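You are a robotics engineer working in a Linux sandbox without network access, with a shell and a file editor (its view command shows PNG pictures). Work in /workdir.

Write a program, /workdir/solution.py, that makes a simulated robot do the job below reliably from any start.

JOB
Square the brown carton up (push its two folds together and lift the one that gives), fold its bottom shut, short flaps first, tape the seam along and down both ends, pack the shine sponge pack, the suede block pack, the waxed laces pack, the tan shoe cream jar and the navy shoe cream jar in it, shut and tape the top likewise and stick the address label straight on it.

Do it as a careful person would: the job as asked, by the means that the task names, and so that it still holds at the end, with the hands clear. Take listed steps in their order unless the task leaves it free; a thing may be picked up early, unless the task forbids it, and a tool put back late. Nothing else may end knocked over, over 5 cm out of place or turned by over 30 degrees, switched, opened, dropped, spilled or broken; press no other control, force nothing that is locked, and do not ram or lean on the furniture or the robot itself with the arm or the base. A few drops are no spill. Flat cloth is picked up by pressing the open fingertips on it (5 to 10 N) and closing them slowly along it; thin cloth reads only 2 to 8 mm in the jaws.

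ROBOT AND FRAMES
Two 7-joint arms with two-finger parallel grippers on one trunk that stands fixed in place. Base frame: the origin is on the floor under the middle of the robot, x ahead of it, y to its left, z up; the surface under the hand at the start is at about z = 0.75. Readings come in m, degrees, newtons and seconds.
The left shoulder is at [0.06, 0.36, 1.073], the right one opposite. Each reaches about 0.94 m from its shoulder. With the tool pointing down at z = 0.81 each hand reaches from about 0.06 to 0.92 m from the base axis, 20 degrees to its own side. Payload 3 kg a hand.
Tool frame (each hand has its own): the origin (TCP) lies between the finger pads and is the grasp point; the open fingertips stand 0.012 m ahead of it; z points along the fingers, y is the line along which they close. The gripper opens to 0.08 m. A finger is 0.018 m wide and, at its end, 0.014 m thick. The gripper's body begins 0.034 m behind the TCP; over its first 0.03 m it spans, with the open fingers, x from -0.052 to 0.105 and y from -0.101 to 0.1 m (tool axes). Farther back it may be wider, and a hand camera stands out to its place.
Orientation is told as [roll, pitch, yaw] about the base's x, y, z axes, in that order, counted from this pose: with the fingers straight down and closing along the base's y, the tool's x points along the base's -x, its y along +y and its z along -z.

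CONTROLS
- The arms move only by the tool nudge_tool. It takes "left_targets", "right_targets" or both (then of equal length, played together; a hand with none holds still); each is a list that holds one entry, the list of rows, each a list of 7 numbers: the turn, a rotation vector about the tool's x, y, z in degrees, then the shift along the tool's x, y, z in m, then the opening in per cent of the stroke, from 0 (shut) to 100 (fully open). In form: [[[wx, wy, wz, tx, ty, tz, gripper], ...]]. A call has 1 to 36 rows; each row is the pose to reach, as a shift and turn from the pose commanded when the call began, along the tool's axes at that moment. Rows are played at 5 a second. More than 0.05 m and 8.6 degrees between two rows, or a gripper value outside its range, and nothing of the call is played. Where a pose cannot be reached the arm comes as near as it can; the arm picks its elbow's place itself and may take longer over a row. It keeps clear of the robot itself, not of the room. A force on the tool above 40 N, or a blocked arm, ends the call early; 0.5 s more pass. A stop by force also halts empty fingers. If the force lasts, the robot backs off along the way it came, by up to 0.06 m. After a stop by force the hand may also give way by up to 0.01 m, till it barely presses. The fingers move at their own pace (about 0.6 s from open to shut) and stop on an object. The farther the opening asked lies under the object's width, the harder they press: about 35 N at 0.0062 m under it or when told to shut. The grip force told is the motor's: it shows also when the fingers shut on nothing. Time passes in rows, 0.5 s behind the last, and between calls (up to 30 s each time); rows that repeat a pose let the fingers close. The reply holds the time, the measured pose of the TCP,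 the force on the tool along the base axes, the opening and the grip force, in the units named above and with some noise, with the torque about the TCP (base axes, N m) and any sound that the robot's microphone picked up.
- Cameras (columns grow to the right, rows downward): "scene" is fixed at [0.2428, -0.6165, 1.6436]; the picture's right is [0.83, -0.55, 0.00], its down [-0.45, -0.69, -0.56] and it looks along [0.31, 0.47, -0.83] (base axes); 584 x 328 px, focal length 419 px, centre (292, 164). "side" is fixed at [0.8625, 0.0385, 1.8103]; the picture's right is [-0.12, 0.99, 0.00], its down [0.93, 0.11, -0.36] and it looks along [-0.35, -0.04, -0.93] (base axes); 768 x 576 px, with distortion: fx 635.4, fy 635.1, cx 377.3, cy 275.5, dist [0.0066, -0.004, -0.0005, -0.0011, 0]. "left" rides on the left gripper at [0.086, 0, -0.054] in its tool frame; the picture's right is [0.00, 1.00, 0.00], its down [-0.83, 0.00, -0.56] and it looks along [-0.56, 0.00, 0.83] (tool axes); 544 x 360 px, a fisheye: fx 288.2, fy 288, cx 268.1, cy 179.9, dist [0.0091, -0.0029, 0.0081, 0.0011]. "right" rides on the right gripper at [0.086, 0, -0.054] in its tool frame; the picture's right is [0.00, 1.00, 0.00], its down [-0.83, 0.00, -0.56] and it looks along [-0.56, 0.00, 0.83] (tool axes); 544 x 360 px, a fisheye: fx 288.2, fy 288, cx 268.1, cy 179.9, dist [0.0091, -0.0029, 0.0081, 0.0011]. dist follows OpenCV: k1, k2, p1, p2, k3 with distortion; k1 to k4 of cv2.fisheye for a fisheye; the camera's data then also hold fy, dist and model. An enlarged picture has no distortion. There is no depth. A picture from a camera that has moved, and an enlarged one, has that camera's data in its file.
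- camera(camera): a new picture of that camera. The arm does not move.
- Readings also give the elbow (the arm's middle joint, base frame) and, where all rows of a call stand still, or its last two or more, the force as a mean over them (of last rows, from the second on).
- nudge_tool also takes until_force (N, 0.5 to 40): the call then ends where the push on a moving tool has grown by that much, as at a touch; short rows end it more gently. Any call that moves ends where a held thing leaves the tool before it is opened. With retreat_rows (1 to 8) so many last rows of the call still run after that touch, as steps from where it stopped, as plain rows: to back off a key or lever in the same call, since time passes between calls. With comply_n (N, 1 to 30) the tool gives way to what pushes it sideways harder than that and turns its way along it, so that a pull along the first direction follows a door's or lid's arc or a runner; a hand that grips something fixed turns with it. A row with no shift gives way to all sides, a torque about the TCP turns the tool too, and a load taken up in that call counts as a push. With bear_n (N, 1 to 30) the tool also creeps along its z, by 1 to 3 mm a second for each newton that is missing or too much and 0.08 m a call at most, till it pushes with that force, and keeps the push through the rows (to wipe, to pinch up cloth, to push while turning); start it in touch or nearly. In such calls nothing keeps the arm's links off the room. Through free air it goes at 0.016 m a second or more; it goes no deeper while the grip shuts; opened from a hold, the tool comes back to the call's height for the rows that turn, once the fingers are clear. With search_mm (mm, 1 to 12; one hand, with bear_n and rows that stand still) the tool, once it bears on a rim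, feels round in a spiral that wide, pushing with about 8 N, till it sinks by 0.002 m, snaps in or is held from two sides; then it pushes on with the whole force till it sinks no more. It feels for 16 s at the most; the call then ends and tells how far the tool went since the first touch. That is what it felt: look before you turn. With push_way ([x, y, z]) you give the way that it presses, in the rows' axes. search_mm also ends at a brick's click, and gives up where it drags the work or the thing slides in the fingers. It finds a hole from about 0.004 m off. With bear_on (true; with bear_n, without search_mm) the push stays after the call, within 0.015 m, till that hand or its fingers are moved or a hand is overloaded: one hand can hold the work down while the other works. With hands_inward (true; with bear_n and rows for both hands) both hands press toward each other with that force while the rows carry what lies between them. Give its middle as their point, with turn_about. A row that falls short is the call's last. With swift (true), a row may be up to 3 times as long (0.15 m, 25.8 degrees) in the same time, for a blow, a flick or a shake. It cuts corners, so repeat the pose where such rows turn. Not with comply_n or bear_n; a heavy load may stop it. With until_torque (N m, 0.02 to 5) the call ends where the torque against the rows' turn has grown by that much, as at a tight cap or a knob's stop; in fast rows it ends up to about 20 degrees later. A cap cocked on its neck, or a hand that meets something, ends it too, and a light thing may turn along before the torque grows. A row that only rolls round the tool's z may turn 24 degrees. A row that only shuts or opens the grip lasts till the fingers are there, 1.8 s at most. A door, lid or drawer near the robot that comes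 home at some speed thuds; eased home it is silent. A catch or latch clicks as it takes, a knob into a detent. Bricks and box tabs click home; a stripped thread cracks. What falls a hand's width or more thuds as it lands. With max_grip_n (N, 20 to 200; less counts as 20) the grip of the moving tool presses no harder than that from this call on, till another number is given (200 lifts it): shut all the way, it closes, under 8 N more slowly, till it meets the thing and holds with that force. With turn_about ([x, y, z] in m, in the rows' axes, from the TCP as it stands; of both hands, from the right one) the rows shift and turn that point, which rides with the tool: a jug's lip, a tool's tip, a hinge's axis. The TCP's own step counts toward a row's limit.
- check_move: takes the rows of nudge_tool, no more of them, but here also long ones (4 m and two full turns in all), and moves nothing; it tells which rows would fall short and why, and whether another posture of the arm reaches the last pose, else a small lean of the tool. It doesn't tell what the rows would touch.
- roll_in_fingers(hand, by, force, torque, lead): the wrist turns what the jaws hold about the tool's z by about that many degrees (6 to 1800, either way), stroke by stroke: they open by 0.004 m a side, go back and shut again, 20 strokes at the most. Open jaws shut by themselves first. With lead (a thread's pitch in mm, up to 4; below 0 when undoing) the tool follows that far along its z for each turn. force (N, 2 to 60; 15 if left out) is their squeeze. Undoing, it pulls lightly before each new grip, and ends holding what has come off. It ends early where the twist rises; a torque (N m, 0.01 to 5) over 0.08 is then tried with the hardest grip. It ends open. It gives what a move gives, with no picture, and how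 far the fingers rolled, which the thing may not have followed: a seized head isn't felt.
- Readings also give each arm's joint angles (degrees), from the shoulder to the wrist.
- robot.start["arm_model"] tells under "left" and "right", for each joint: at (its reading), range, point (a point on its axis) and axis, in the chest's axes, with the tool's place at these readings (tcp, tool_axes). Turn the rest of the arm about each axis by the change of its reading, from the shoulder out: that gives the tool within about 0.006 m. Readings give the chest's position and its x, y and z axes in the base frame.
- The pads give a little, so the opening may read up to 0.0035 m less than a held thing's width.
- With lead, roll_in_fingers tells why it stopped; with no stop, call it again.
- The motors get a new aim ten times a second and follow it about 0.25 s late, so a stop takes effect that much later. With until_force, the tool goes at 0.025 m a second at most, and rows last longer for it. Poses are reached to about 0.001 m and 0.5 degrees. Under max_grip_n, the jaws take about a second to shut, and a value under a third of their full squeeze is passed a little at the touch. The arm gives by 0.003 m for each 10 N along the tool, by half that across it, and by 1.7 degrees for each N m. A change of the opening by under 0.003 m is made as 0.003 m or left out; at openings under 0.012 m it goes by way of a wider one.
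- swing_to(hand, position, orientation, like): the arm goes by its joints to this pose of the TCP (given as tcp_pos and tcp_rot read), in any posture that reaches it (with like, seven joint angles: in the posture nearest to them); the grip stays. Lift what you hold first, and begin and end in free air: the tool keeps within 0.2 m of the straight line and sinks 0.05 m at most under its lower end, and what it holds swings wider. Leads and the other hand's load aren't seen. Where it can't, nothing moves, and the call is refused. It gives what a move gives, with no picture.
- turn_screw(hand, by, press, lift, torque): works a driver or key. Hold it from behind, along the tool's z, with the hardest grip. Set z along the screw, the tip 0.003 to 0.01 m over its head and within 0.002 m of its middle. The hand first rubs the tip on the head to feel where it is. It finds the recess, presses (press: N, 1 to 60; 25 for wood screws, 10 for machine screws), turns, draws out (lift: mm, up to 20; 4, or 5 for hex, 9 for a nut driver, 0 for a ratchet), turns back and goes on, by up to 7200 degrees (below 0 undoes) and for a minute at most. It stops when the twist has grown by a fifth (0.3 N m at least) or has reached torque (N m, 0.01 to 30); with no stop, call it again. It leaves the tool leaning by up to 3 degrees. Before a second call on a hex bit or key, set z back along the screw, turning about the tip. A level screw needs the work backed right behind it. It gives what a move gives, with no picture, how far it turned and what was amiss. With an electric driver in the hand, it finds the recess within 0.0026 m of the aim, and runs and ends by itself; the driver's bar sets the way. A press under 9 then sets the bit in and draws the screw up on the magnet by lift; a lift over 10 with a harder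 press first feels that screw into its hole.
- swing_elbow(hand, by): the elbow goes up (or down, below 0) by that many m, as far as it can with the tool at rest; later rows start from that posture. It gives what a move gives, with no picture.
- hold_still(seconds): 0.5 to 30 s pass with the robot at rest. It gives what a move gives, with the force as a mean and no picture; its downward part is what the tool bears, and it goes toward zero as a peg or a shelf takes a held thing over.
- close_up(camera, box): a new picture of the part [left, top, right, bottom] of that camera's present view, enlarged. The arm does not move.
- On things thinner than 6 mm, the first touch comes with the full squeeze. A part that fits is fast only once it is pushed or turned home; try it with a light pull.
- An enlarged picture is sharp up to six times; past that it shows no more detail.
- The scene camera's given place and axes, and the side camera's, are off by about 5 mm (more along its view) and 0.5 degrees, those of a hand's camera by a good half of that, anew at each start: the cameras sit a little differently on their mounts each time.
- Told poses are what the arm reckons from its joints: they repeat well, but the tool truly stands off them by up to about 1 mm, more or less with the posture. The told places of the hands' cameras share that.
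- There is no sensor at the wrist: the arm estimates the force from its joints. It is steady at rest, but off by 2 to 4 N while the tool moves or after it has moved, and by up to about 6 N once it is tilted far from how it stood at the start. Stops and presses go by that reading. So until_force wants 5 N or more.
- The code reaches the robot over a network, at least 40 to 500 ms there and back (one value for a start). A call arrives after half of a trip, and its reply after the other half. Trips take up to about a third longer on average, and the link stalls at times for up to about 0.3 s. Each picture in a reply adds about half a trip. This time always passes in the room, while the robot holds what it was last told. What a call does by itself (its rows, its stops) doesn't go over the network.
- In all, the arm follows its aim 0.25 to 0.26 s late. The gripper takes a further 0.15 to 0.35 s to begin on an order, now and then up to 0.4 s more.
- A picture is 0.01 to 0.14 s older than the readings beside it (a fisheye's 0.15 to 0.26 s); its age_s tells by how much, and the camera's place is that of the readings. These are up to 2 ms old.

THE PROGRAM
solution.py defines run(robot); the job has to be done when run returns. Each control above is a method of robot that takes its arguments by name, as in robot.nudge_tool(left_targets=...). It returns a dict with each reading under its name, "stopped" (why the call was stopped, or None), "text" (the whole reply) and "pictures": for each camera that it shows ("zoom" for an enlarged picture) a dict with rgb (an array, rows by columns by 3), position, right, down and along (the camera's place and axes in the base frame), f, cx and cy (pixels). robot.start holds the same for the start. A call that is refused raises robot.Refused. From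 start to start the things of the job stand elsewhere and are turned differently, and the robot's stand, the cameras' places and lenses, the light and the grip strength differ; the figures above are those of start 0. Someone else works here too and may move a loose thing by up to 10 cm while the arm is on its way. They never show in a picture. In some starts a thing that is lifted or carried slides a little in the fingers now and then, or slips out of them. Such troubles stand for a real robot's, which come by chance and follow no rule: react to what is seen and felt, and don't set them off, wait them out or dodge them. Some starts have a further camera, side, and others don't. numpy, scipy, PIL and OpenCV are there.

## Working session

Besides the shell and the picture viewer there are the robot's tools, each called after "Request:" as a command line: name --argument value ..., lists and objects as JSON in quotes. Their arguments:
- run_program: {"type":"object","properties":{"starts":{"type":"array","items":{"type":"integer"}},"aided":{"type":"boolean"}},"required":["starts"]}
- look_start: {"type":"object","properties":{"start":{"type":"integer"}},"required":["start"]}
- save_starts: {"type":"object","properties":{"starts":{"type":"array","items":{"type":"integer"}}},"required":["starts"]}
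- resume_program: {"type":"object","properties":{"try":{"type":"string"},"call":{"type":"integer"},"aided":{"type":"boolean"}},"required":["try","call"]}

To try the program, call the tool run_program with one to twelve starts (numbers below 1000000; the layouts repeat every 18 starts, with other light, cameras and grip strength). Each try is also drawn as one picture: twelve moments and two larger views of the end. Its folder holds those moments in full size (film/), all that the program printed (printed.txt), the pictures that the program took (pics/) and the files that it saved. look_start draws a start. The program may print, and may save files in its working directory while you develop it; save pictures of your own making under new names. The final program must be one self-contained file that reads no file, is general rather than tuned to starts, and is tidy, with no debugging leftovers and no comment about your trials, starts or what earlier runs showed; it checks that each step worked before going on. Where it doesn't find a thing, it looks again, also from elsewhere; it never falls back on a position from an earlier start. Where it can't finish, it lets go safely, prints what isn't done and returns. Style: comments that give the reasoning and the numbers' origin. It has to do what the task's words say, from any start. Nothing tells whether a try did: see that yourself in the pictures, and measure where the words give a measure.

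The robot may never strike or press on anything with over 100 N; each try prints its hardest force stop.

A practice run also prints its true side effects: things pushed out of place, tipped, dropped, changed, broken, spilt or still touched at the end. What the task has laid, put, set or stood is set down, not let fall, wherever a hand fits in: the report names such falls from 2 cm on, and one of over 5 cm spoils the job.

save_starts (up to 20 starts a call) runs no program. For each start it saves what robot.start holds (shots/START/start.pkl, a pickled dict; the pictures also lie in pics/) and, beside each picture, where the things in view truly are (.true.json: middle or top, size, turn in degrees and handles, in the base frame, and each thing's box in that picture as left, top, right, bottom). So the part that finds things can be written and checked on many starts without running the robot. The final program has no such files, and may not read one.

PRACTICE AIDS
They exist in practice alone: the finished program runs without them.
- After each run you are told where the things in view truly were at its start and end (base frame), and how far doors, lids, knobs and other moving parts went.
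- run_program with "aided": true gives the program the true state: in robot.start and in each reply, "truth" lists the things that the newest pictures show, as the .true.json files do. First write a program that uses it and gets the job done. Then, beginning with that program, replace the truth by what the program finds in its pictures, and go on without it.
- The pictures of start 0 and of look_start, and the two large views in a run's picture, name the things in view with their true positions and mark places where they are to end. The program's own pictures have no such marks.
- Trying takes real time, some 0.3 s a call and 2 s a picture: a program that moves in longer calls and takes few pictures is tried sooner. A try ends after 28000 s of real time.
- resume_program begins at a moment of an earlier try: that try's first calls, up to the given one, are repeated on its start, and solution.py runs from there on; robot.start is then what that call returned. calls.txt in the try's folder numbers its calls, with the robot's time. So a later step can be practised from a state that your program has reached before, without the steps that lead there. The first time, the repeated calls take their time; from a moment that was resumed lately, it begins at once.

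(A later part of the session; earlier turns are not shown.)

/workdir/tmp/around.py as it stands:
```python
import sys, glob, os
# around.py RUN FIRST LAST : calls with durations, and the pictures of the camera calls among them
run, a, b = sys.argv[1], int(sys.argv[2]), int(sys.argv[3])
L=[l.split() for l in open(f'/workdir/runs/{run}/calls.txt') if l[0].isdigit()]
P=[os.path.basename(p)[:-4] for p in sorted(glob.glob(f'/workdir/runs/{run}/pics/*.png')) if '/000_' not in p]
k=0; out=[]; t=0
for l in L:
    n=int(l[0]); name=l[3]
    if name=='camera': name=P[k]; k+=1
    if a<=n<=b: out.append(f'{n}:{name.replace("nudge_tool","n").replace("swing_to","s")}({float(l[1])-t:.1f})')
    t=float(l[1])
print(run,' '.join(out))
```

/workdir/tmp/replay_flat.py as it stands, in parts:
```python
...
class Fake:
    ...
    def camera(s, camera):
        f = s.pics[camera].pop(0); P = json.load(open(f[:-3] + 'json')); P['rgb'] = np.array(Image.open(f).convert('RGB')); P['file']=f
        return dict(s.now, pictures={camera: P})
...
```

View /workdir/tmp/a.png

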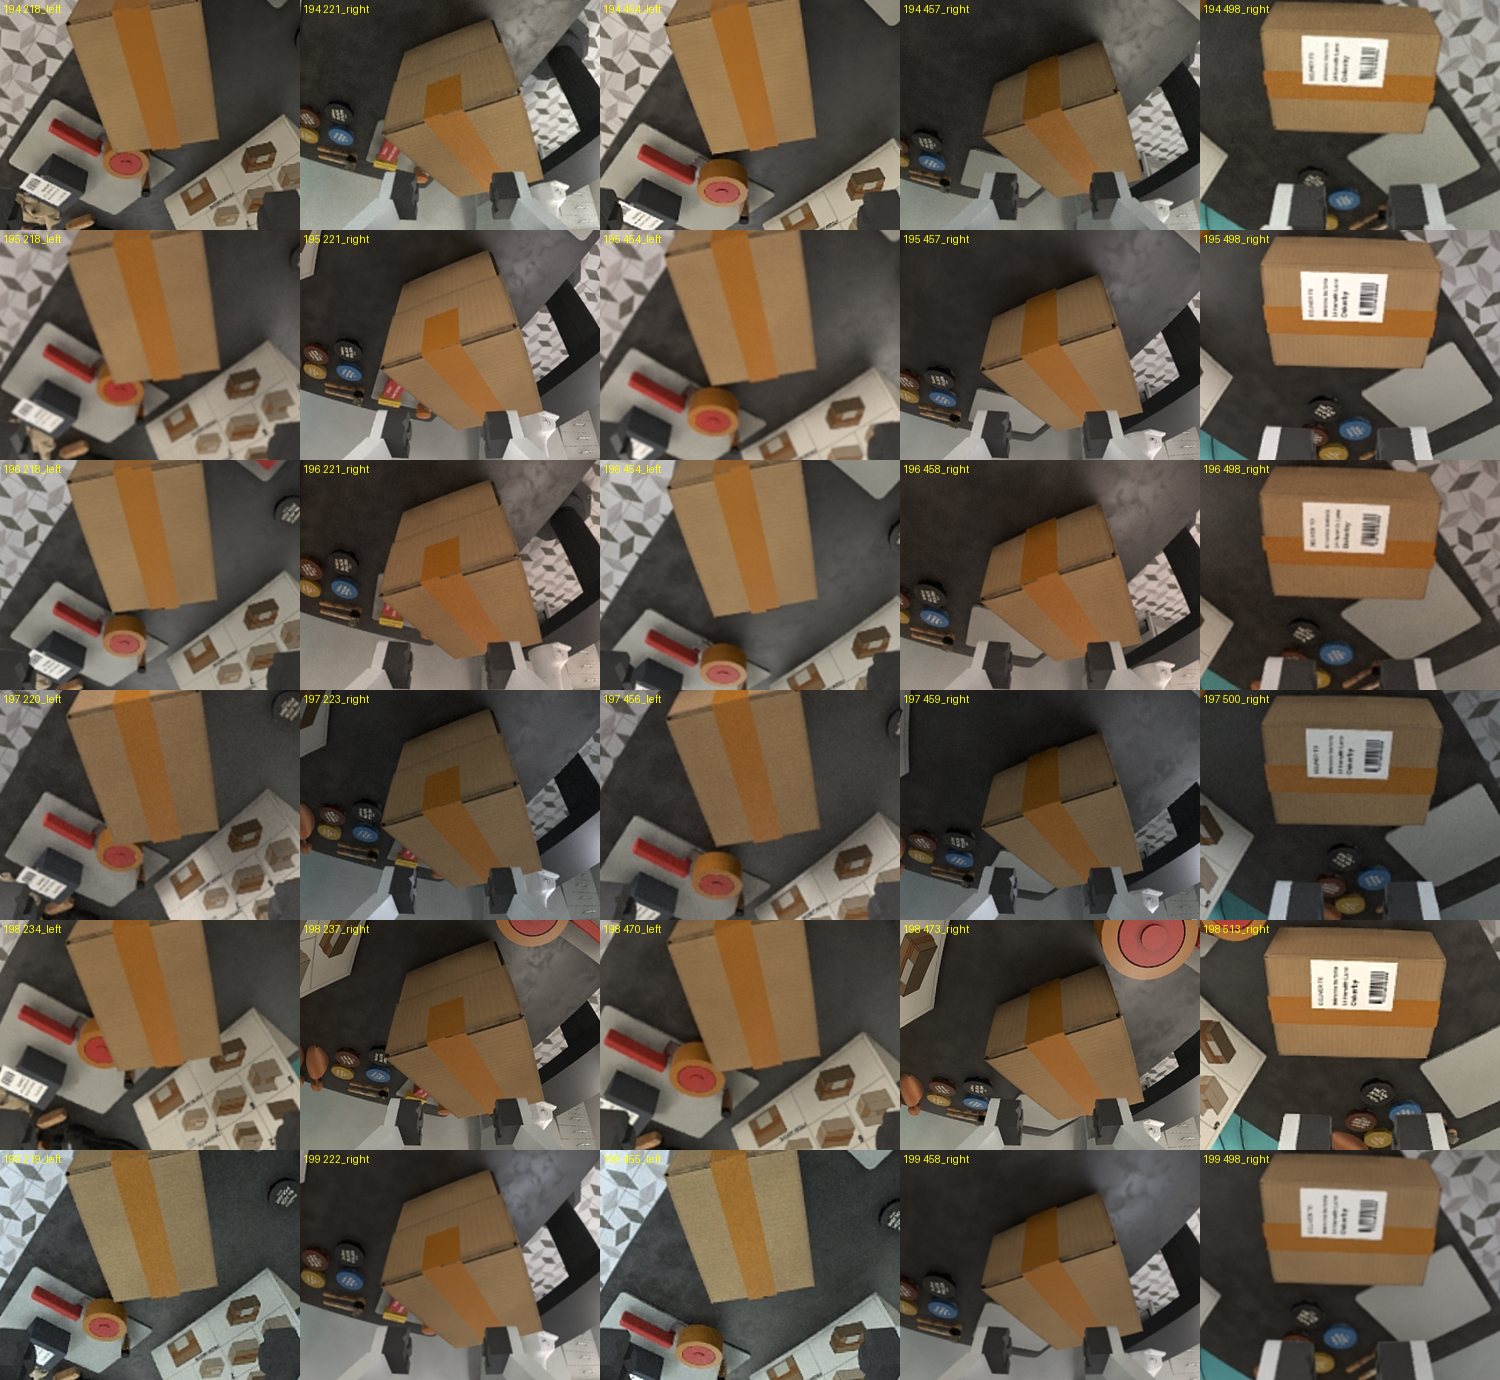

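View /workdir/tmp/c.png

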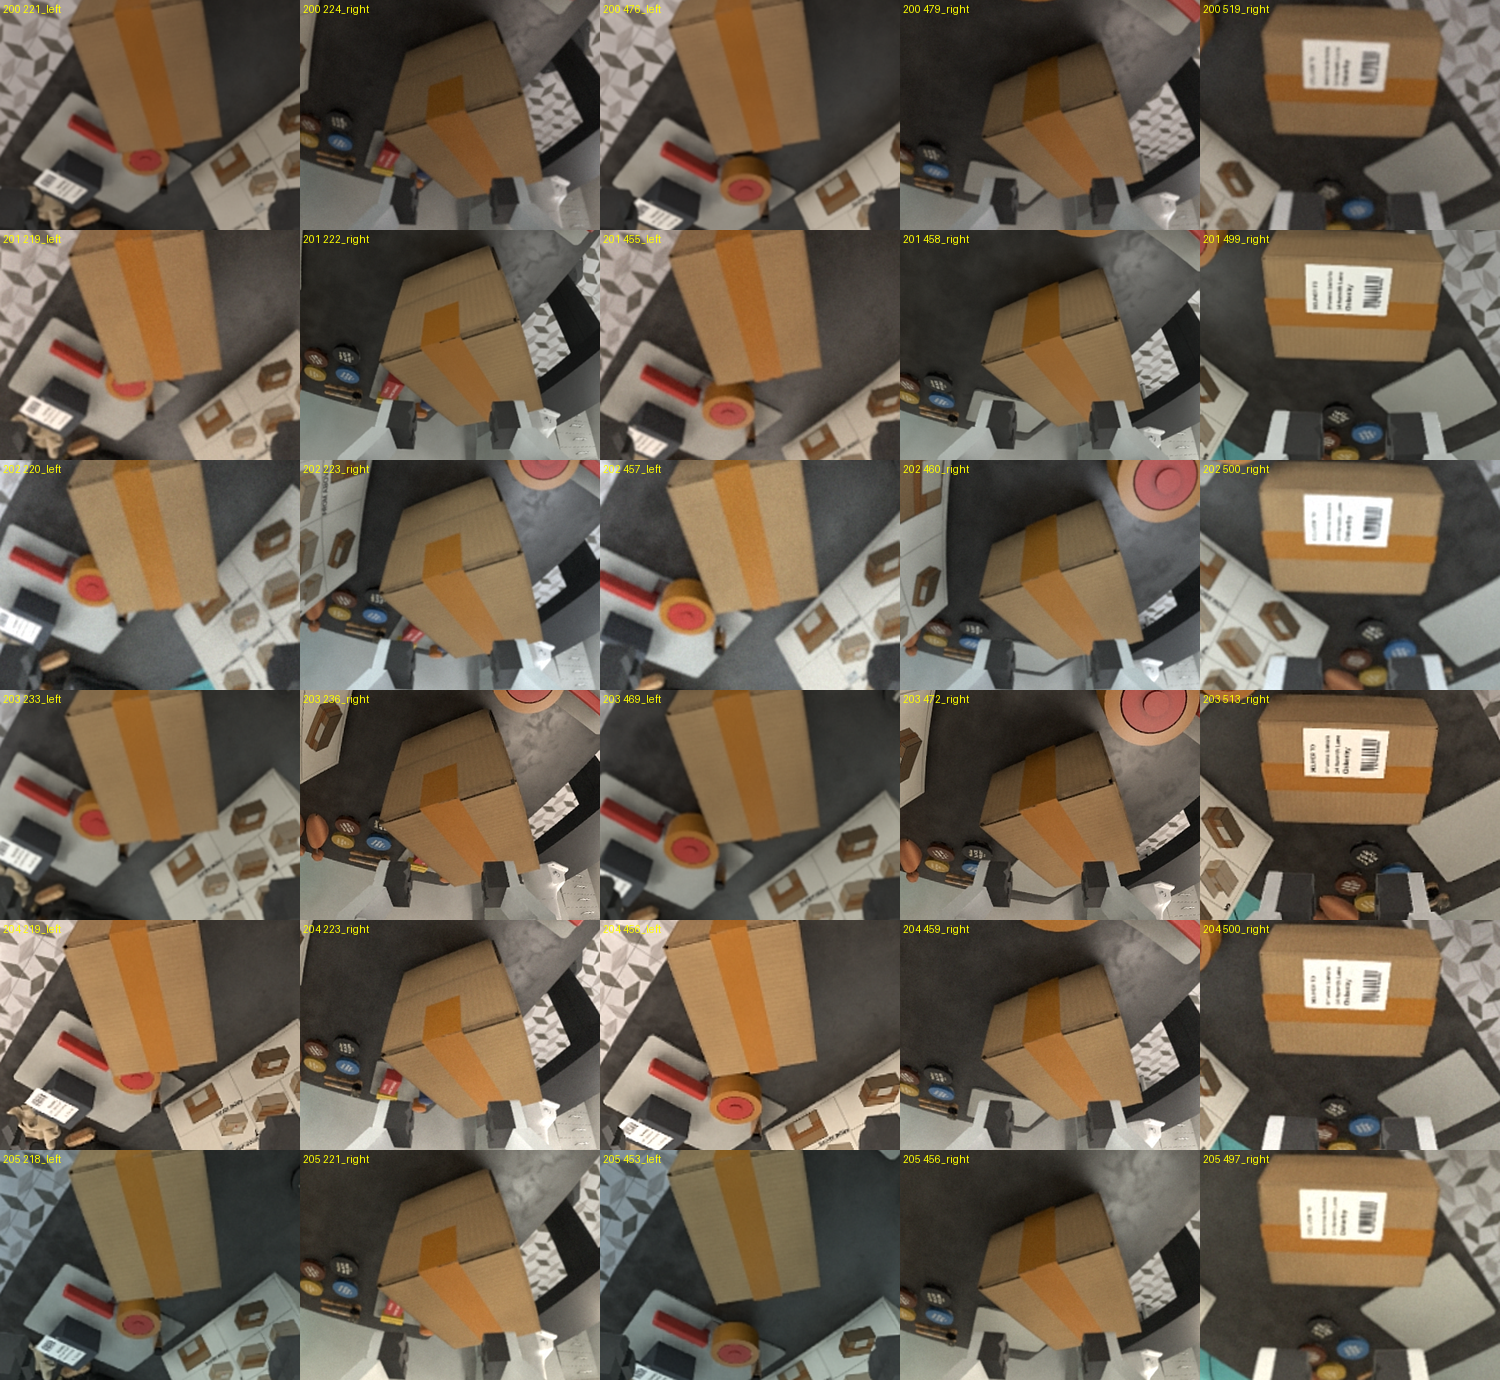

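```bash
cd /workdir && python3 tmp/around.py 085_start200 280 330; cat tmp/chk.py; cat tmp/m2.py
```

```text
085_start200 280:328_left(0.7) 281:n(3.3) 282:n(2.9) 283:n(1.6) 284:n(5.4) 285:334_left(0.6) 286:n(2.5) 287:n(4.4) 288:n(1.7) 289:n(1.6) 290:n(1.8) 291:340_left(0.6) 292:s(4.7) 293:342_left(0.6) 294:s(3.3) 295:n(1.8) 296:345_left(0.6) 297:n(3.3) 298:n(4.4) 299:n(1.9) 300:n(3.4) 301:s(1.9) 302:s(2.8) 303:353_left(0.6) 304:354_right(0.8) 305:s(3.4) 306:s(3.2) 307:357_left(0.6) 308:s(2.8) 309:359_left(0.7) 310:s(3.3) 311:361_left(0.7) 312:s(4.3) 313:n(1.9) 314:364_left(0.7) 315:n(3.2) 316:n(2.8) 317:n(1.6) 318:n(5.4) 319:370_left(0.6) 320:n(2.8) 321:n(3.3) 322:n(1.8) 323:n(1.6) 324:n(1.7) 325:376_left(0.7) 326:s(3.8) 327:s(2.8) 328:379_left(0.6) 329:380_right(0.8) 330:s(2.9)
import sys, glob, os
from PIL import Image, ImageDraw
pref, starts, out = sys.argv[1], sys.argv[2].split(','), sys.argv[3]
rows=[]
for s in starts:
    d=f'runs/{pref}_start{s}/pics'
    P=sorted(os.path.basename(p)[:-4] for p in glob.glob(d+'/*.png')); P=[p for p in P if not p.startswith('000')]
    n=[int(p.split('_')[0]) for p in P]
    tri=[i for i in range(1,len(P)-2) if n[i]-n[i-1]>25 and P[i].endswith('left') and P[i+1].endswith('right') and P[i+2].endswith('right')]
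    picks=[]
    for i in tri: picks+=[P[i],P[i+2]]
    picks+=P[-1:]
    rows.append((s,d,picks))
W,H=300,230
im=Image.new('RGB',(W*max(len(r[2]) for r in rows),H*len(rows)))
for j,(s,d,picks) in enumerate(rows):
    for i,p in enumerate(picks):
        a=Image.open(f'{d}/{p}.png').convert('RGB')
        near = i%2==1
        w,h=(390,299) if near else (260,199)
        cy=180+(0 if near else 15)
        a=a.crop((268-w//2,cy-h//2,268+w//2,cy+h//2)).resize((W,H),Image.LANCZOS)
        ImageDraw.Draw(a).text((3,3),f'{s} {p}',fill=(255,255,0)); im.paste(a,(i*W,j*H))
im.save(out)
import sys
from PIL import Image, ImageDraw
# m2.py COLS SCALE RUN:pic,pic ...
cols, sc = int(sys.argv[1]), float(sys.argv[2]); cells=[]
for a in sys.argv[3:]:
    run, pics = a.split(':'); cells += [(run, p) for p in pics.split(',')]
w,h=int(544*sc),int(360*sc)
out=Image.new('RGB',(w*cols,h*((len(cells)+cols-1)//cols)))
for i,(run,n) in enumerate(cells):
    im=Image.open(f'/workdir/runs/{run}/pics/{n}.png').convert('RGB').resize((w,h),Image.LANCZOS)
    ImageDraw.Draw(im).text((5,5),run[-3:]+' '+n,fill=(255,255,0)); out.paste(im,(i%cols*w,i//cols*h))
out.save('/workdir/tmp/a.png')
```

```bash
cd /workdir && python3 tmp/chk2.py 085 194,195,196,197,198,199,200,201,202,203,204,205 tmp/b.png; cat tmp/chk2.py; python3 tmp/around.py 085_start200 245 282; python3 tmp/around.py 085_start194 245 335;  python3 tmp/around.py 085_start200 330 352
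```

```text
import sys, glob, os
from PIL import Image, ImageDraw
pref, starts, out = sys.argv[1], sys.argv[2].split(','), sys.argv[3]
cells=[]
for s in starts:
    d=f'runs/{pref}_start{s}/pics'
    P=sorted(os.path.basename(p)[:-4] for p in glob.glob(d+'/*.png')); P=[p for p in P if not p.startswith('000')]
    n=[int(p.split('_')[0]) for p in P]
    tri=[i for i in range(1,len(P)-2) if n[i]-n[i-1]>25 and P[i].endswith('left') and P[i+1].endswith('right') and P[i+2].endswith('right')]
    cells+=[(s,d,P[i]) for i in tri]
W,H=255,200; C=6
im=Image.new('RGB',(W*C,H*((len(cells)+C-1)//C)))
for k,(s,d,p) in enumerate(cells):
    a=Image.open(f'{d}/{p}.png').convert('RGB').crop((175,40,345,173)).resize((W,H),Image.LANCZOS)
    ImageDraw.Draw(a).text((3,3),f'{s} {p}',fill=(255,0,0)); im.paste(a,(k%C*W,k//C*H))
im.save(out)
085_start200 245:291_left(0.7) 246:s(2.5) 247:n(2.0) 248:294_left(0.6) 249:n(3.3) 250:n(2.8) 251:n(1.6) 252:n(3.7) 253:299_left(0.7) 254:n(2.8) 255:n(3.5) 256:n(1.8) 257:n(1.6) 258:n(1.7) 259:306_left(0.7) 260:s(2.6) 261:308_left(0.7) 262:s(5.7) 263:n(1.9) 264:311_left(0.7) 265:n(3.3) 266:n(2.9) 267:n(1.6) 268:n(6.9) 269:317_left(0.7) 270:n(2.7) 271:n(2.2) 272:n(1.9) 273:n(1.6) 274:n(1.7) 275:323_left(0.9) 276:s(3.7) 277:325_left(0.7) 278:s(3.3) 279:n(1.8) 280:328_left(0.7) 281:n(3.3) 282:n(2.9)
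085_start194 245:s(1.5) 246:n(1.9) 247:291_left(0.5) 248:n(3.0) 249:n(2.7) 250:n(1.4) 251:n(3.5) 252:297_left(0.5) 253:n(2.4) 254:n(3.3) 255:n(1.8) 256:n(1.4) 257:n(1.5) 258:303_left(0.5) 259:s(2.4) 260:305_left(0.4) 261:s(5.5) 262:n(1.8) 263:309_left(0.4) 264:n(3.0) 265:n(2.7) 266:n(1.4) 267:n(6.7) 268:314_left(0.5) 269:n(2.4) 270:n(2.0) 271:n(1.7) 272:n(1.4) 273:n(1.5) 274:320_left(0.5) 275:s(3.4) 276:322_left(0.4) 277:s(3.0) 278:n(1.5) 279:326_left(0.5) 280:n(3.0) 281:n(2.7) 282:n(1.4) 283:n(5.1) 284:331_left(0.5) 285:n(2.2) 286:n(4.2) 287:n(1.7) 288:n(1.4) 289:n(1.5) 290:337_left(0.5) 291:s(4.5) 292:339_left(0.5) 293:s(2.9) 294:n(1.6) 295:343_left(0.4) 296:n(3.1) 297:n(2.7) 298:n(1.4) 299:n(5.1) 300:348_left(0.5) 301:n(2.2) 302:n(3.1) 303:n(1.8) 304:n(1.4) 305:n(1.5) 306:354_left(0.5) 307:s(3.6) 308:s(2.4) 309:357_left(0.5) 310:358_right(0.5) 311:s(2.4) 312:s(1.9) 313:n(2.0) 314:363_left(0.4) 315:364_right(0.5) 316:n(1.2) 317:n(1.8) 318:n(3.7) 319:n(2.6) 320:s(3.2) 321:s(2.3) 322:371_left(0.5) 323:372_right(0.5) 324:s(3.4) 325:s(2.5) 326:n(1.2) 327:376_left(0.5) 328:377_right(0.4) 329:n(1.3) 330:n(5.5) 331:n(3.0) 332:hold_still(5.5) 333:n(2.6) 334:n(1.3) 335:s(2.4)
085_start200 330:s(2.9) 331:s(2.9) 332:n(1.4) 333:384_left(0.6) 334:385_right(0.8) 335:n(1.7) 336:n(2.0) 337:n(4.0) 338:n(3.0) 339:s(3.4) 340:s(2.5) 341:393_left(0.6) 342:394_right(0.8) 343:s(3.6) 344:s(2.7) 345:n(1.3) 346:398_left(0.7) 347:399_right(0.8) 348:n(1.6) 349:n(5.8) 350:n(3.1) 351:hold_still(5.7) 352:n(2.8)
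```

View /workdir/tmp/b.png

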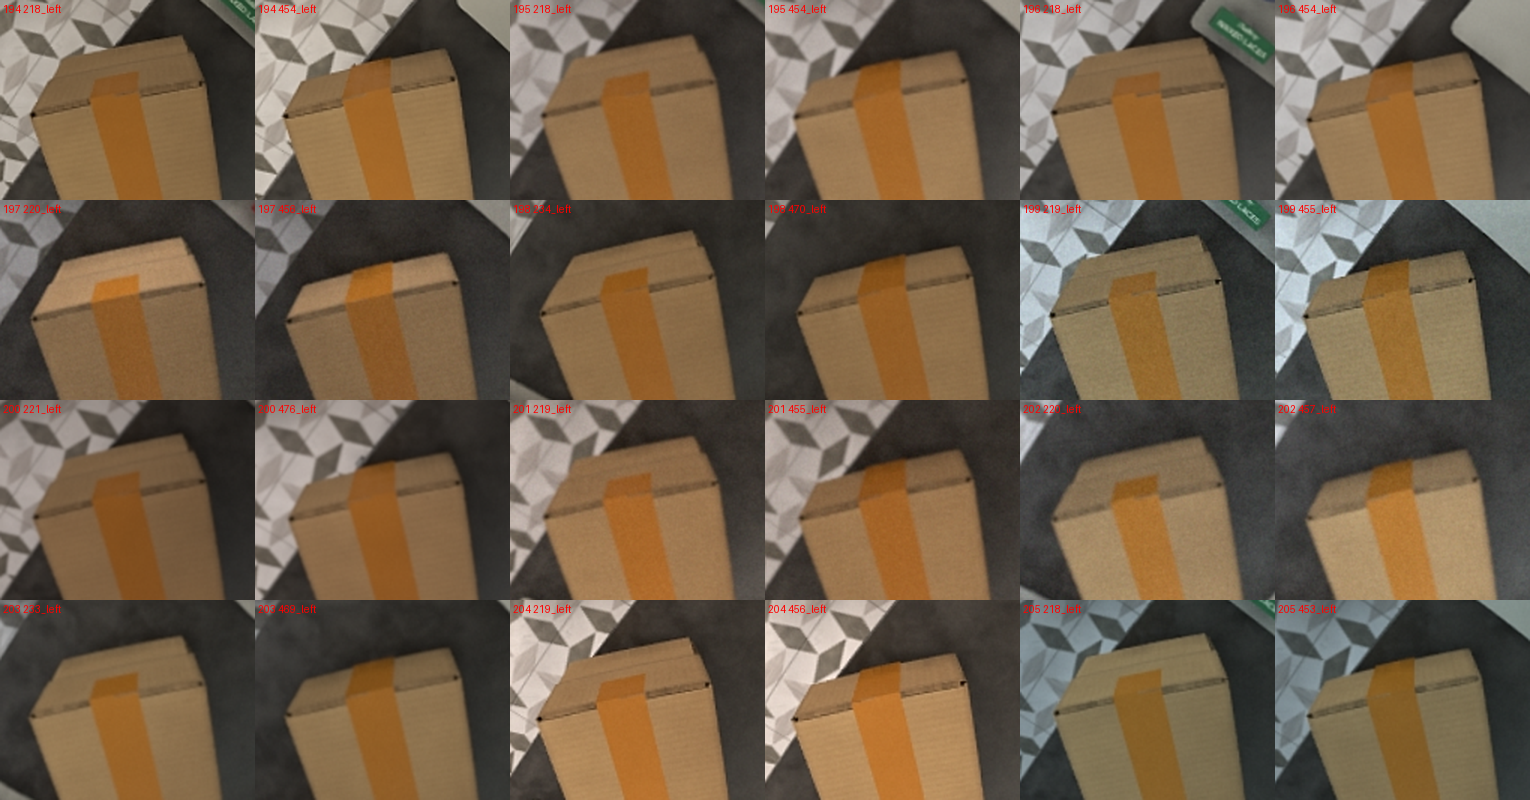

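```bash
cd /workdir && python3 tmp/m2.py 3 0.85 085_start200:342_left,345_left,353_left,357_left,359_left,361_left,364_left,370_left,376_left && cp tmp/a.png tmp/c.png; sed -n 298,304p runs/085_start200/calls.txt | cut -c1-300; python3 tmp/around.py 085_start203 245 325; python3 tmp/around.py 085_start205 228 310
```

```text
298 705.4 s nudge_tool
299 707.3 s nudge_tool
300 710.7 s nudge_tool
301 712.6 s swing_to
302 715.4 s swing_to
303 716.0 s camera
304 716.8 s camera
085_start203 245:289_left(0.5) 246:n(3.1) 247:n(2.7) 248:n(1.4) 249:n(4.5) 250:295_left(0.5) 251:n(2.4) 252:n(5.3) 253:n(1.8) 254:n(1.4) 255:n(1.9) 256:301_left(0.6) 257:s(3.3) 258:303_left(0.5) 259:s(1.7) 260:n(1.8) 261:306_left(0.6) 262:n(3.1) 263:n(2.7) 264:n(1.4) 265:n(3.7) 266:312_left(0.6) 267:n(2.5) 268:n(3.5) 269:n(1.8) 270:n(1.5) 271:n(1.6) 272:318_left(0.6) 273:s(3.2) 274:320_left(0.6) 275:s(5.6) 276:n(2.0) 277:323_left(0.6) 278:n(3.1) 279:n(2.7) 280:n(1.4) 281:n(7.0) 282:329_left(0.5) 283:n(2.6) 284:n(2.1) 285:n(2.2) 286:n(1.5) 287:n(1.6) 288:335_left(0.6) 289:s(3.4) 290:337_left(0.6) 291:s(3.1) 292:n(1.6) 293:340_left(0.6) 294:n(3.2) 295:n(2.6) 296:n(1.5) 297:n(5.2) 298:346_left(0.6) 299:n(2.3) 300:n(4.3) 301:n(1.9) 302:n(1.4) 303:n(1.6) 304:352_left(0.6) 305:s(4.6) 306:354_left(0.5) 307:s(3.1) 308:n(1.6) 309:357_left(0.6) 310:n(3.1) 311:n(2.7) 312:n(1.4) 313:n(5.2) 314:363_left(0.6) 315:n(2.4) 316:n(3.2) 317:n(1.9) 318:n(1.4) 319:n(1.7) 320:369_left(0.5) 321:s(3.8) 322:s(2.6) 323:372_left(0.5) 324:373_right(0.6) 325:s(2.6)
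085_start205 228:271_left(0.6) 229:s(3.4) 230:n(2.0) 231:274_left(0.5) 232:n(3.2) 233:n(2.9) 234:n(1.5) 235:n(4.6) 236:280_left(0.6) 237:n(2.5) 238:n(5.3) 239:n(1.9) 240:n(1.5) 241:n(1.9) 242:286_left(0.6) 243:s(3.0) 244:288_left(0.6) 245:s(1.8) 246:n(1.9) 247:291_left(0.5) 248:n(3.2) 249:n(2.9) 250:n(1.7) 251:n(4.8) 252:297_left(0.6) 253:n(2.6) 254:n(3.5) 255:n(3.1) 256:n(1.5) 257:n(1.7) 258:303_left(0.6) 259:s(2.7) 260:305_left(0.6) 261:s(5.6) 262:n(1.9) 263:309_left(0.5) 264:n(3.2) 265:n(2.9) 266:n(1.5) 267:n(6.9) 268:314_left(0.6) 269:n(2.6) 270:n(2.1) 271:n(2.3) 272:n(1.5) 273:n(1.9) 274:320_left(0.6) 275:s(4.1) 276:323_left(0.5) 277:s(3.2) 278:n(1.7) 279:326_left(0.6) 280:n(3.2) 281:n(3.0) 282:n(1.4) 283:n(5.3) 284:331_left(0.8) 285:n(2.4) 286:n(4.3) 287:n(1.9) 288:n(1.5) 289:n(1.7) 290:337_left(0.6) 291:s(4.7) 292:340_left(0.6) 293:s(3.1) 294:n(1.7) 295:343_left(0.6) 296:n(3.2) 297:n(2.9) 298:n(1.5) 299:n(5.3) 300:348_left(0.5) 301:n(2.5) 302:n(3.3) 303:n(1.9) 304:n(1.5) 305:n(1.6) 306:354_left(0.6) 307:s(3.9) 308:s(1.6) 309:358_left(0.6) 310:359_right(0.7)
```

View /workdir/tmp/c.png

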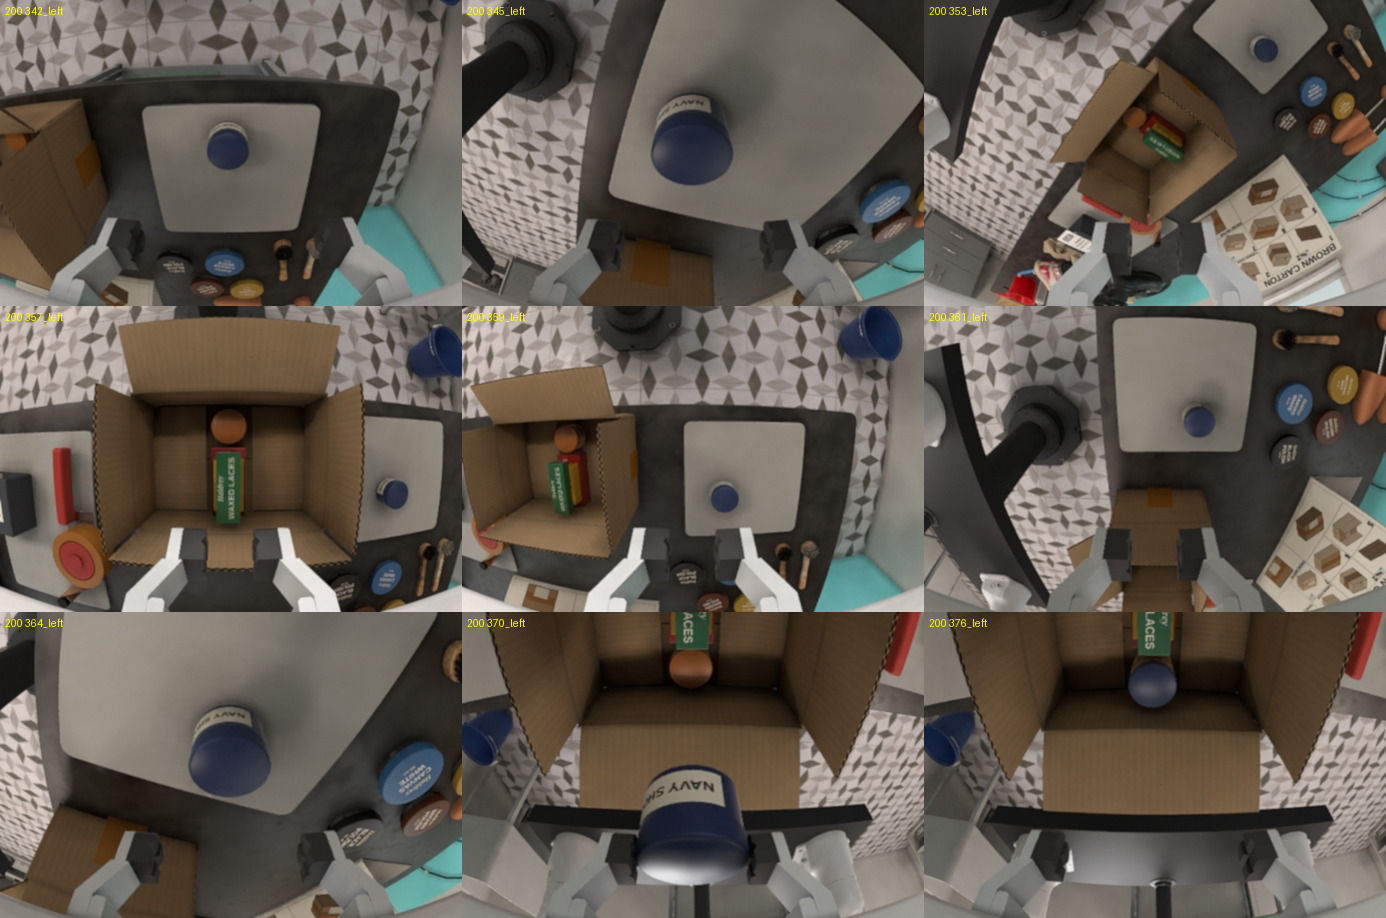

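```bash
cd /workdir && python3 tmp/m2.py 4 0.68 085_start203:301_left,318_left,352_left,369_left 085_start205:286_left,303_left,337_left,354_left && cp tmp/a.png tmp/c.png; grep -n "def pack\|def take_good\|def put_\|def pick" solution.py; awk '/^def pack_one|^def pack\(/,/^def shut|^def close/' solution.py | head -150
```

```text
463:    def pack(x, y, yaw, foot):
1341:def take_good(rig, eyes, thing, hold, camera_yaw):
1378:def pack(rig, eyes, thing, hold, camera_yaw, box, across, foot):
1696:    def pack_goods(self):
1736:    def put_back(self, thing):
1749:    def pack_next(self, across, foot):
def pack(rig, eyes, thing, hold, camera_yaw, box, across, foot):
    """Set a good down in the carton, `across` from its middle and with its foot at that height. The
    gripper's body nearly fills the carton: it enters with its jaws along the carton, and with its
    camera toward the wall that the good is farther from."""
    start = take_good(rig, eyes, thing, hold, camera_yaw)
    place = box.c + box.w * across, box.yaw + 180 * (across > 0), foot
    aside = -box.w * 0.006          # clear of the far wall, or of the packs' pile
    entry = place[0] + aside, *place[1:]
    carry_good(rig, hold, start, entry)
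    try:
        length, width, height = hold.kind.size
        held = slab(*entry[0][:2], box.yaw, (length + 0.02, width + 0.012), CARRY_Z + 0.01, height + 0.02)
        eyes.confirm(box, 'left', held=[held])
        lower_good(rig, hold, place, FLOOR + 0.08, aside)       # over all that can be in there yet
    except Dropped:
        raise
    except Failed:          # back to where it stood
        carry_good(rig, hold, entry, start)
        lower_good(rig, hold, start, start[2] + 0.03)
        raise


def label_hand(ahead, pitch):
    """One pad over the other, on a plane that slopes down along `ahead` by `pitch`."""
    return hand(ahead * cosd(pitch) - Z * sind(pitch), np.cross(ahead, Z))


def take_label(rig, eyes, label):
    """The label's near end sticks out of the feeder. Pinch 0.018 m of it and peel it off upward."""
    def pinch():
        R = label_hand(label.w, 40)         # any flatter, and the gripper's body would touch the board
        return at(label.c - label.w * (LABEL_SIZE[0] / 2 - 0.018), LABEL_Z) - R[:, 2] * TIP, R

    over = pinch()[0] + label.w * 0.05 + Z * 0.17, label_hand(label.w, 52)
    rig.swing('right', *over, 70)
    label = eyes.confirm(label, 'right')
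    p, R = pinch()
    rig.go(right=[(p - label.w * 0.03 + Z * 0.05, R, 35), (p - label.w * 0.025,)])
    rig.go(right=(p,), step=0.01)
    p = p + Z * 0.013                       # the lower finger bends the end up into the jaws' slope
    rig.go(right=(p, R, 18), step=0.004)
    rig.go(right=(p, R, 0), hold=4)
    rig.go(right=(p + Z * 0.06,), step=0.005)
    rig.go(right=(over[0] + Z * 0.013, over[1]), step=0.02, hold=1)
    if Finder([eyes.view('right')], 'white', label.kind.shape).quality(label.pose) > 0.3:
        raise Failed('the label is still on the feeder')


def lay_label(rig, eyes, box, middle):
    """The label hangs from the jaws. Let its free end catch on the lid, draw the rest down after it
    along the carton, which keeps it straight, and slip the lower finger out from under it."""
    ahead = -box.u

    def pose(back, up, pitch):
        """Of the fingertips from where the free end is to lie."""
        R = label_hand(ahead, pitch)
        return at(middle + ahead * (0.06 - back), box.top + up) - R[:, 2] * TIP, R

    rig.swing('right', *pose(0.065, 0.2, 45), 55)
    p, R = pose(0.065, 0.1, 40)
    rig.go(right=(p, R), step=0.025, turn=5, hold=1)
    eyes.confirm(box, 'right', held=[block(p + R[:, 2] * 0.06 - Z * 0.01, R[:, 0] * 0.045, R[:, 2] * 0.06, Z * 0.02)])
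    # The hand draws back and steepens as it sinks, so that the label curls onto the lid without a fold.
    way = (0.068, 0.072, 40), (0.078, 0.05, 44), (0.086, 0.032, 54), (0.09, 0.02, 64)
    rig.go(right=[pose(*point) for point in way], step=0.004)
    rig.go(right=(None, None, 20), hold=4)
    rig.go(right=(rig.p['right'] - ahead * 0.025 + Z * 0.004,), step=0.004)
    rig.go(right=(rig.p['right'] + Z * 0.06,), step=0.01)


def press_label(rig, label, box):
    """Press it on in the middle and at both ends; 0.003 m of overtravel give about 12 N."""
    R = hand(-Z, -box.u)
    rig.swing('right', at(label.c, box.top + 0.15), R, 50)
    for along in (0, 0.038, -0.038):
        p = at(label.c + box.u * along, box.top + TIP)
        rig.go(right=(p + Z * 0.012, R, 25), step=0.03)
        rig.go(right=(p - Z * 0.003,), step=0.004, hold=3)
        rig.go(right=(p + Z * 0.012,), step=0.01)
    rig.go(right=(p + Z * 0.12,))


# ---------------------------------------------------------------------------------------------
# The job
# ---------------------------------------------------------------------------------------------

WORK_YAW = 50       # turned so, the seam runs where the right arm can lead the gun all along it
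# Four viewpoints round the board on each side, as (ahead of the flat, out from it, azimuth, angle, distance).
SURVEY = ((0.0, 0.33, -130, 22, 0.42), (0.03, 0.36, 180, 30, 0.34),
          (-0.02, 0.3, 180, 2, 0.42), (0.04, 0.26, 90, 28, 0.4))


class Job:
    """The steps, each with its check. self.box is the carton as last seen; its `rest` holds its
    skew and, once it stands, the angles of the near, far, right and left flap."""

    def __init__(self, robot):
        self.rig = Rig(robot)
        self.eyes = Eyes(self.rig)
        self.faults = (Failed, robot.Refused)
        self.felt = []          # (a good's place, the spot) where a fingertip has met something

    def steps(self):
        return [('find the things', self.survey),
                ('open the flat carton', self.open_carton),
                ('stand it up', self.stand_carton),
                ('square it', self.square_carton),
                ('fold its bottom shut', self.shut),
                ('tape its bottom', self.tape_seam),
                ('turn it over', self.turn_carton),
                ('pack the goods', self.pack_goods),
                ('fold its top shut', self.shut),
                ('tape its top', self.tape_seam),
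                ('stick the label on', self.stick_label)]

    def let_go(self):
        self.rig.release()
        for h in HANDS:
            self.rig.rise(h)

    def achieve(self, done, act, look, tries=4):
        """Act and look again till it is done. A thing that was moved meanwhile is just sought anew."""
        why = 'it did not take'
        for _ in range(tries):
            if done():
                return
            try:
                act()
            except Moved as moved:
                why = moved
                for h in HANDS:
                    self.rig.rise(h)
            except self.faults as fault:
                why = fault
                self.let_go()
            look()
        if not done():
            raise Failed(why)

    def see_box(self, kind=None, c=None, yaw=None, rest=None):
        """Look for the carton, both as it should be now and as it was."""
        was = self.box
        should = np.r_[(was.c if c is None else c)[:2], was.yaw if yaw is None else yaw,
                       was.rest if rest is None else rest]
        guesses = [(kind or was.kind, should)]
        if kind or c is not None or was.kind is LYING:
            guesses.append((was.kind, was.pose))
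        self.box = self.eyes.find(*guesses)

    def box_at(self, c, yaw):
```

View /workdir/tmp/c.png

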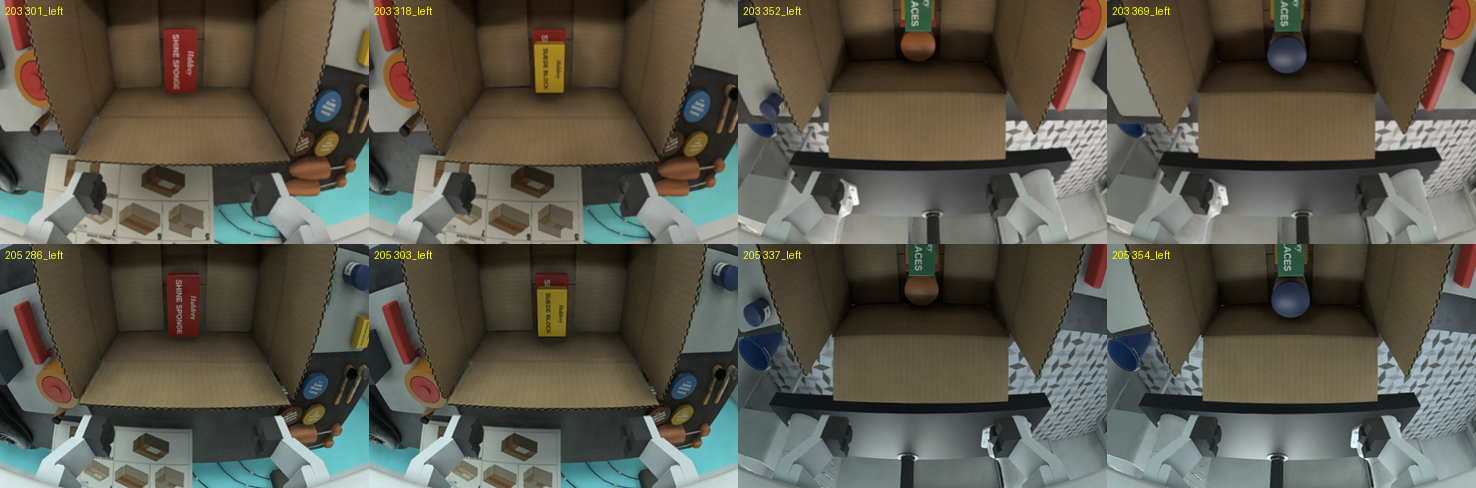

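```bash
cd /workdir && sed -n 1300,1377p solution.py; python3 -m pyflakes solution.py 2>&1 | head; python3 -m py_compile solution.py && echo compiled; grep -n -i "truth\|open(\|imwrite\|\.save(\|pickle\|debug\|start [0-9]\|trial\|print(" solution.py; grep -n "^import\|^from" solution.py; ls runs/085_start200
```

```text
    lay_back()


# ---------------------------------------------------------------------------------------------
# The goods and the label
# ---------------------------------------------------------------------------------------------

CARRY_Z = 1.02          # the TCP's height with a good that passes over the flaps
SPARE = 0.014           # how much wider than a good the jaws open; it is seen to within 0.003 m


class Hold(NamedTuple):
    """How a good sits in the jaws. Its place is (its middle, the way the camera points, its foot's height)."""
    kind: Kind
    shift: float        # of the fingers from its middle, toward the camera
    depth: float        # of the fingertips under its top

    def pose(self, c, camera_yaw, foot):
        """The hand is placed, and for a jar leant, so that its back clears the carton's wall."""
        lean, ahead = (7, 0.003) if self.kind.jar else (0, 0.005)
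        toward = heading(camera_yaw)
        p = at(c + toward * (ahead + self.shift), foot + self.kind.size[2] + TIP - self.depth)
        return p, hand(leaning(toward, lean), toward)

    def on_end(self):
        return self.kind.size[2] > self.kind.size[0]

    def check(self, rig):
        rig.expect('left', self.kind.size[1], self.kind.name)


def holds(thing):
    """The ways to hold a good, best first: by the middle, 0.016 m down a pack or 0.01 m down a lid;
    then those for a tight spot. The fingertips stay over the board, also if the good lies beside it."""
    kind = thing.kind
    usual = min(0.01 if kind.most else 0.016, thing.rest[0] + kind.size[2] - BOARD_TOP - 0.003)
    end = kind.size[0] / 2 - 0.011
    shifts = [0] if kind.jar else [0, end / 2, -end / 2, end, -end]
    return [Hold(kind, shift, depth) for shift in shifts for depth in (usual, min(usual, 0.008))]


def take_good(rig, eyes, thing, hold, camera_yaw):
    """Returns the place where it was taken."""
    p, R = hold.pose(thing.c, camera_yaw, thing.rest[0])
    rig.park('right')
    rig.swing('left', at(p, CARRY_Z), R, 50)
    rig.go(left=(p + Z * 0.06, R, (hold.kind.size[1] + SPARE) / PER_CENT), hold=1)
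    now = eyes.confirm(thing, 'left')
    place = now.c, camera_yaw + now.yaw - thing.yaw, thing.rest[0]
    rig.reach('left', *hold.pose(*place))
    rig.go(left=(None, None, 0), hold=5, max_grip_n=20)
    hold.check(rig)
    return place


def carry_good(rig, hold, start, end):
    """Up, and over to above another place. The turn has a stop half way, to keep to the wrist's range."""
    way = [hold.pose(*[a + (b - a) * k for a, b in zip(start, end)]) for k in (0, 0.5, 1)]
    if rig.p['left'][2] < CARRY_Z - 0.05:
        rig.go(left=(rig.p['left'] + Z * 0.05,), step=0.015)
    rig.go(left=[(at(p, CARRY_Z), R) for p, R in way])
    hold.check(rig)


def lower_good(rig, hold, place, clear, aside=0 * Z):
    """Come down fast till the foot is at `clear`, then by touch, and let go. Up to the last 0.01 m
    the hand keeps `aside` of the place."""
    p, R = hold.pose(*place)
    rig.go(left=(p + aside + Z * (clear - place[2]), R), step=0.02)
    rig.go(left=[(p + aside + Z * 0.011,), (p + Z * 0.003,), (p,)], step=0.004, hold=1, until_force=10)
    hold.check(rig)
    rig.go(left=(None, None, (hold.kind.size[1] + SPARE) / PER_CENT), hold=3)
    if hold.on_end():           # one finger tips it onto its face
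        rig.go(left=[(None, None, 100)] * 3 + [(rig.p['left'] + R[:, 1] * 0.06,)], step=0.008)
    rig.go(left=(rig.p['left'] + Z * 0.05,), step=0.015)
    rig.go(left=(at(rig.p['left'], CARRY_Z), None, 100), hold=1, max_grip_n=200)


python3.13: No module named pyflakes
compiled
963:def carry_open(rig, eyes, box, to, to_yaw, square_at=None):
1623:    def place_open(self, c, yaw):
1629:                     lambda: carry_open(self.rig, self.eyes, self.box, c, yaw, None if square() else self.lane),
1635:        self.place_open(self.work_place + heading(WORK_YAW) * 0.009 * (self.box.rest[1] < -30), WORK_YAW)
1758:                self.place_open(self.spare_place, 0)
1773:                self.place_open(self.fill_place, 0)
1821:        print(f'Stopped, as {why}. Not done: {", ".join(what for what, _ in steps)}.')
1828:        print(f'The hands are not parked, as {why}.')
8:import itertools
9:import math
10:import time
11:from functools import partial
12:from typing import NamedTuple
14:import cv2
15:import numpy as np
16:from scipy import optimize
17:from scipy.spatial.transform import Rotation
calls.txt
film
film.png
pics
printed.txt
solution.py
```

```bash
cd /workdir && cmp solution.py tmp/solution_085.py && cat > solution.py <<'EOF'
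def run(robot):
    s = robot.start
    print({k: s[k] for k in ('time', 'left_tcp_pos', 'left_grip_width', 'left_grip_force', 'stopped')})
    robot.camera(camera='left')
EOF
echo ok
```

```text
ok
```

Request:
resume_program --try "085_start200" --call 298

```text
start 200: the program ran to its end; ended at 706 s after 1 calls; force stops 0; side effects: none; picture: runs/086_start200/film.png
truly, at the start (base frame, m): brown carton middle [0.626, 0.102, 0.752], turned -90.0 degrees; shine sponge pack middle [0.706, 0.332, 0.777], turned -92.0 degrees; brown carton inside top [0.582, 0.102, 0.838], turned -90.0 degrees; suede block pack middle [0.699, 0.436, 0.772], turned 4.0 degrees; waxed laces pack middle [0.601, 0.287, 0.77], turned 1.0 degrees; tan shoe cream jar middle [0.579, 0.445, 0.779], turned -89.0 degrees; navy shoe cream jar middle [0.58, 0.365, 0.779], turned -89.0 degrees; address label middle [0.66, -0.406, 0.834], turned -91.0 degrees; brown carton back bottom flap middle [0.533, -0.068, 0.762], turned to 0.0 degrees (shut 90.0, open 0.0); brown carton back wall middle [0.627, -0.068, 0.762], turned to 178.0 degrees (shut 90.0, open 0.0); brown carton front bottom flap middle [0.532, 0.102, 0.752], turned to 0.0 degrees (shut 90.0, open 0.0); order board middle [0.648, 0.371, 0.754], turned -89.0 degrees; brown carton left bottom flap middle [0.536, 0.137, 0.759], turned to 0.0 degrees (shut 90.0, open 0.0); brown carton back top flap middle [0.72, -0.068, 0.762], turned to 0.0 degrees (shut 90.0, open 0.0); brown carton left wall middle [0.626, 0.137, 0.759], turned to 2.0 degrees (shut 90.0, open 0.0); brown carton front top flap middle [0.72, 0.102, 0.752], turned to 0.0 degrees (shut 90.0, open 0.0)
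truly, at the end (base frame, m): brown carton middle [0.696, 0.043, 0.802], turned -90.0 degrees; shine sponge pack middle [0.641, 0.042, 0.772], turned 0.0 degrees; brown carton inside top [0.609, 0.044, 0.758], turned -90.0 degrees; suede block pack middle [0.641, 0.042, 0.803], turned 0.0 degrees; waxed laces pack middle [0.641, 0.042, 0.827], turned 180.0 degrees; tan shoe cream jar middle [0.561, 0.043, 0.773], turned 158.0 degrees; navy shoe cream jar middle [0.668, 0.326, 0.779], turned -95.0 degrees; address label middle [0.66, -0.406, 0.834], turned -91.0 degrees; order board middle [0.648, 0.371, 0.754], turned -89.0 degrees; brown carton left wall middle [0.61, 0.165, 0.802], turned to 89.5 degrees (shut 90.0, open 0.0); brown carton left top flap middle [0.609, 0.165, 0.892], turned to 0.6 degrees (shut 90.0, open 0.0); brown carton left bottom flap middle [0.61, 0.122, 0.755], turned to 89.8 degrees (shut 90.0, open 0.0); canvas white lid middle [0.85, 0.36, 0.764], turned -105.0 degrees; canvas white tin middle [0.85, 0.36, 0.758], turned -105.0 degrees; black polish dauber middle [0.862, 0.48, 0.764], turned 10.0 degrees; black polish lid middle [0.86, 0.26, 0.764], turned -80.0 degrees
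truly, parts that move: brown carton back bottom flap turns from 90 (shut) to 0 (open) degrees: 0 at the start, -3.3 to 90.3 on the way, 90 at the end; brown carton back wall turns from 90 (shut) to 0 (open) degrees: 178 at the start, 45 to 178 on the way, 90.5 at the end; brown carton front bottom flap turns from 90 (shut) to 0 (open) degrees: 0 at the start, 0 to 90.3 on the way, 90 at the end; brown carton left bottom flap turns from 90 (shut) to 0 (open) degrees: 0 at the start, -0.2 to 149.3 on the way, 89.8 at the end; brown carton back top flap turns from 90 (shut) to 0 (open) degrees: 0 at the start, -85.5 to 2.2 on the way, -47.9 at the end; brown carton left wall turns from 90 (shut) to 0 (open) degrees: 2 at the start, 2 to 135 on the way, 89.5 at the end; brown carton front top flap turns from 90 (shut) to 0 (open) degrees: 0 at the start, 0 to 1.4 on the way, 0.6 at the end; brown carton left top flap turns from 90 (shut) to 0 (open) degrees: 0 at the start, -1.1 to 0.6 on the way, 0.6 at the end
{'time': 705.4, 'left_tcp_pos': [0.5784, 0.3684, 0.801], 'left_grip_width': 0.0, 'left_grip_force': 29.1, 'stopped': None}
```

```bash
cd /workdir && cp tmp/solution_085.py solution.py && cmp solution.py runs/085_start200/solution.py && echo "restored, identical to the tried program"; d=$(ls -d runs/086* | head -1); cat $d/printed.txt; ls $d/pics | tail -4
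```

```text
restored, identical to the tried program
{'time': 705.4, 'left_tcp_pos': [0.5784, 0.3684, 0.801], 'left_grip_width': 0.0, 'left_grip_force': 29.1, 'stopped': None}
349_left.json
349_left.png
```

```bash
cd /workdir && for d in runs/070_* runs/079_* runs/080_* runs/084_*; do [ -s $d/printed.txt ] && echo "$d: $(tail -c 400 $d/printed.txt)"; done; cmp solution.py runs/085_start205/solution.py && echo "final in place"
```

```text
runs/070_start154: Stopped, as the navy shoe cream jar was not found. Not done: pack the goods, fold its top shut, tape its top, stick the label on.
runs/070_start155: Stopped, as it did not take. Not done: tape its top, stick the label on.
runs/080_start178: Stopped, as the tape gun was not found. Not done: tape its bottom, turn it over, pack the goods, fold its top shut, tape its top, stick the label on.
final in place
```

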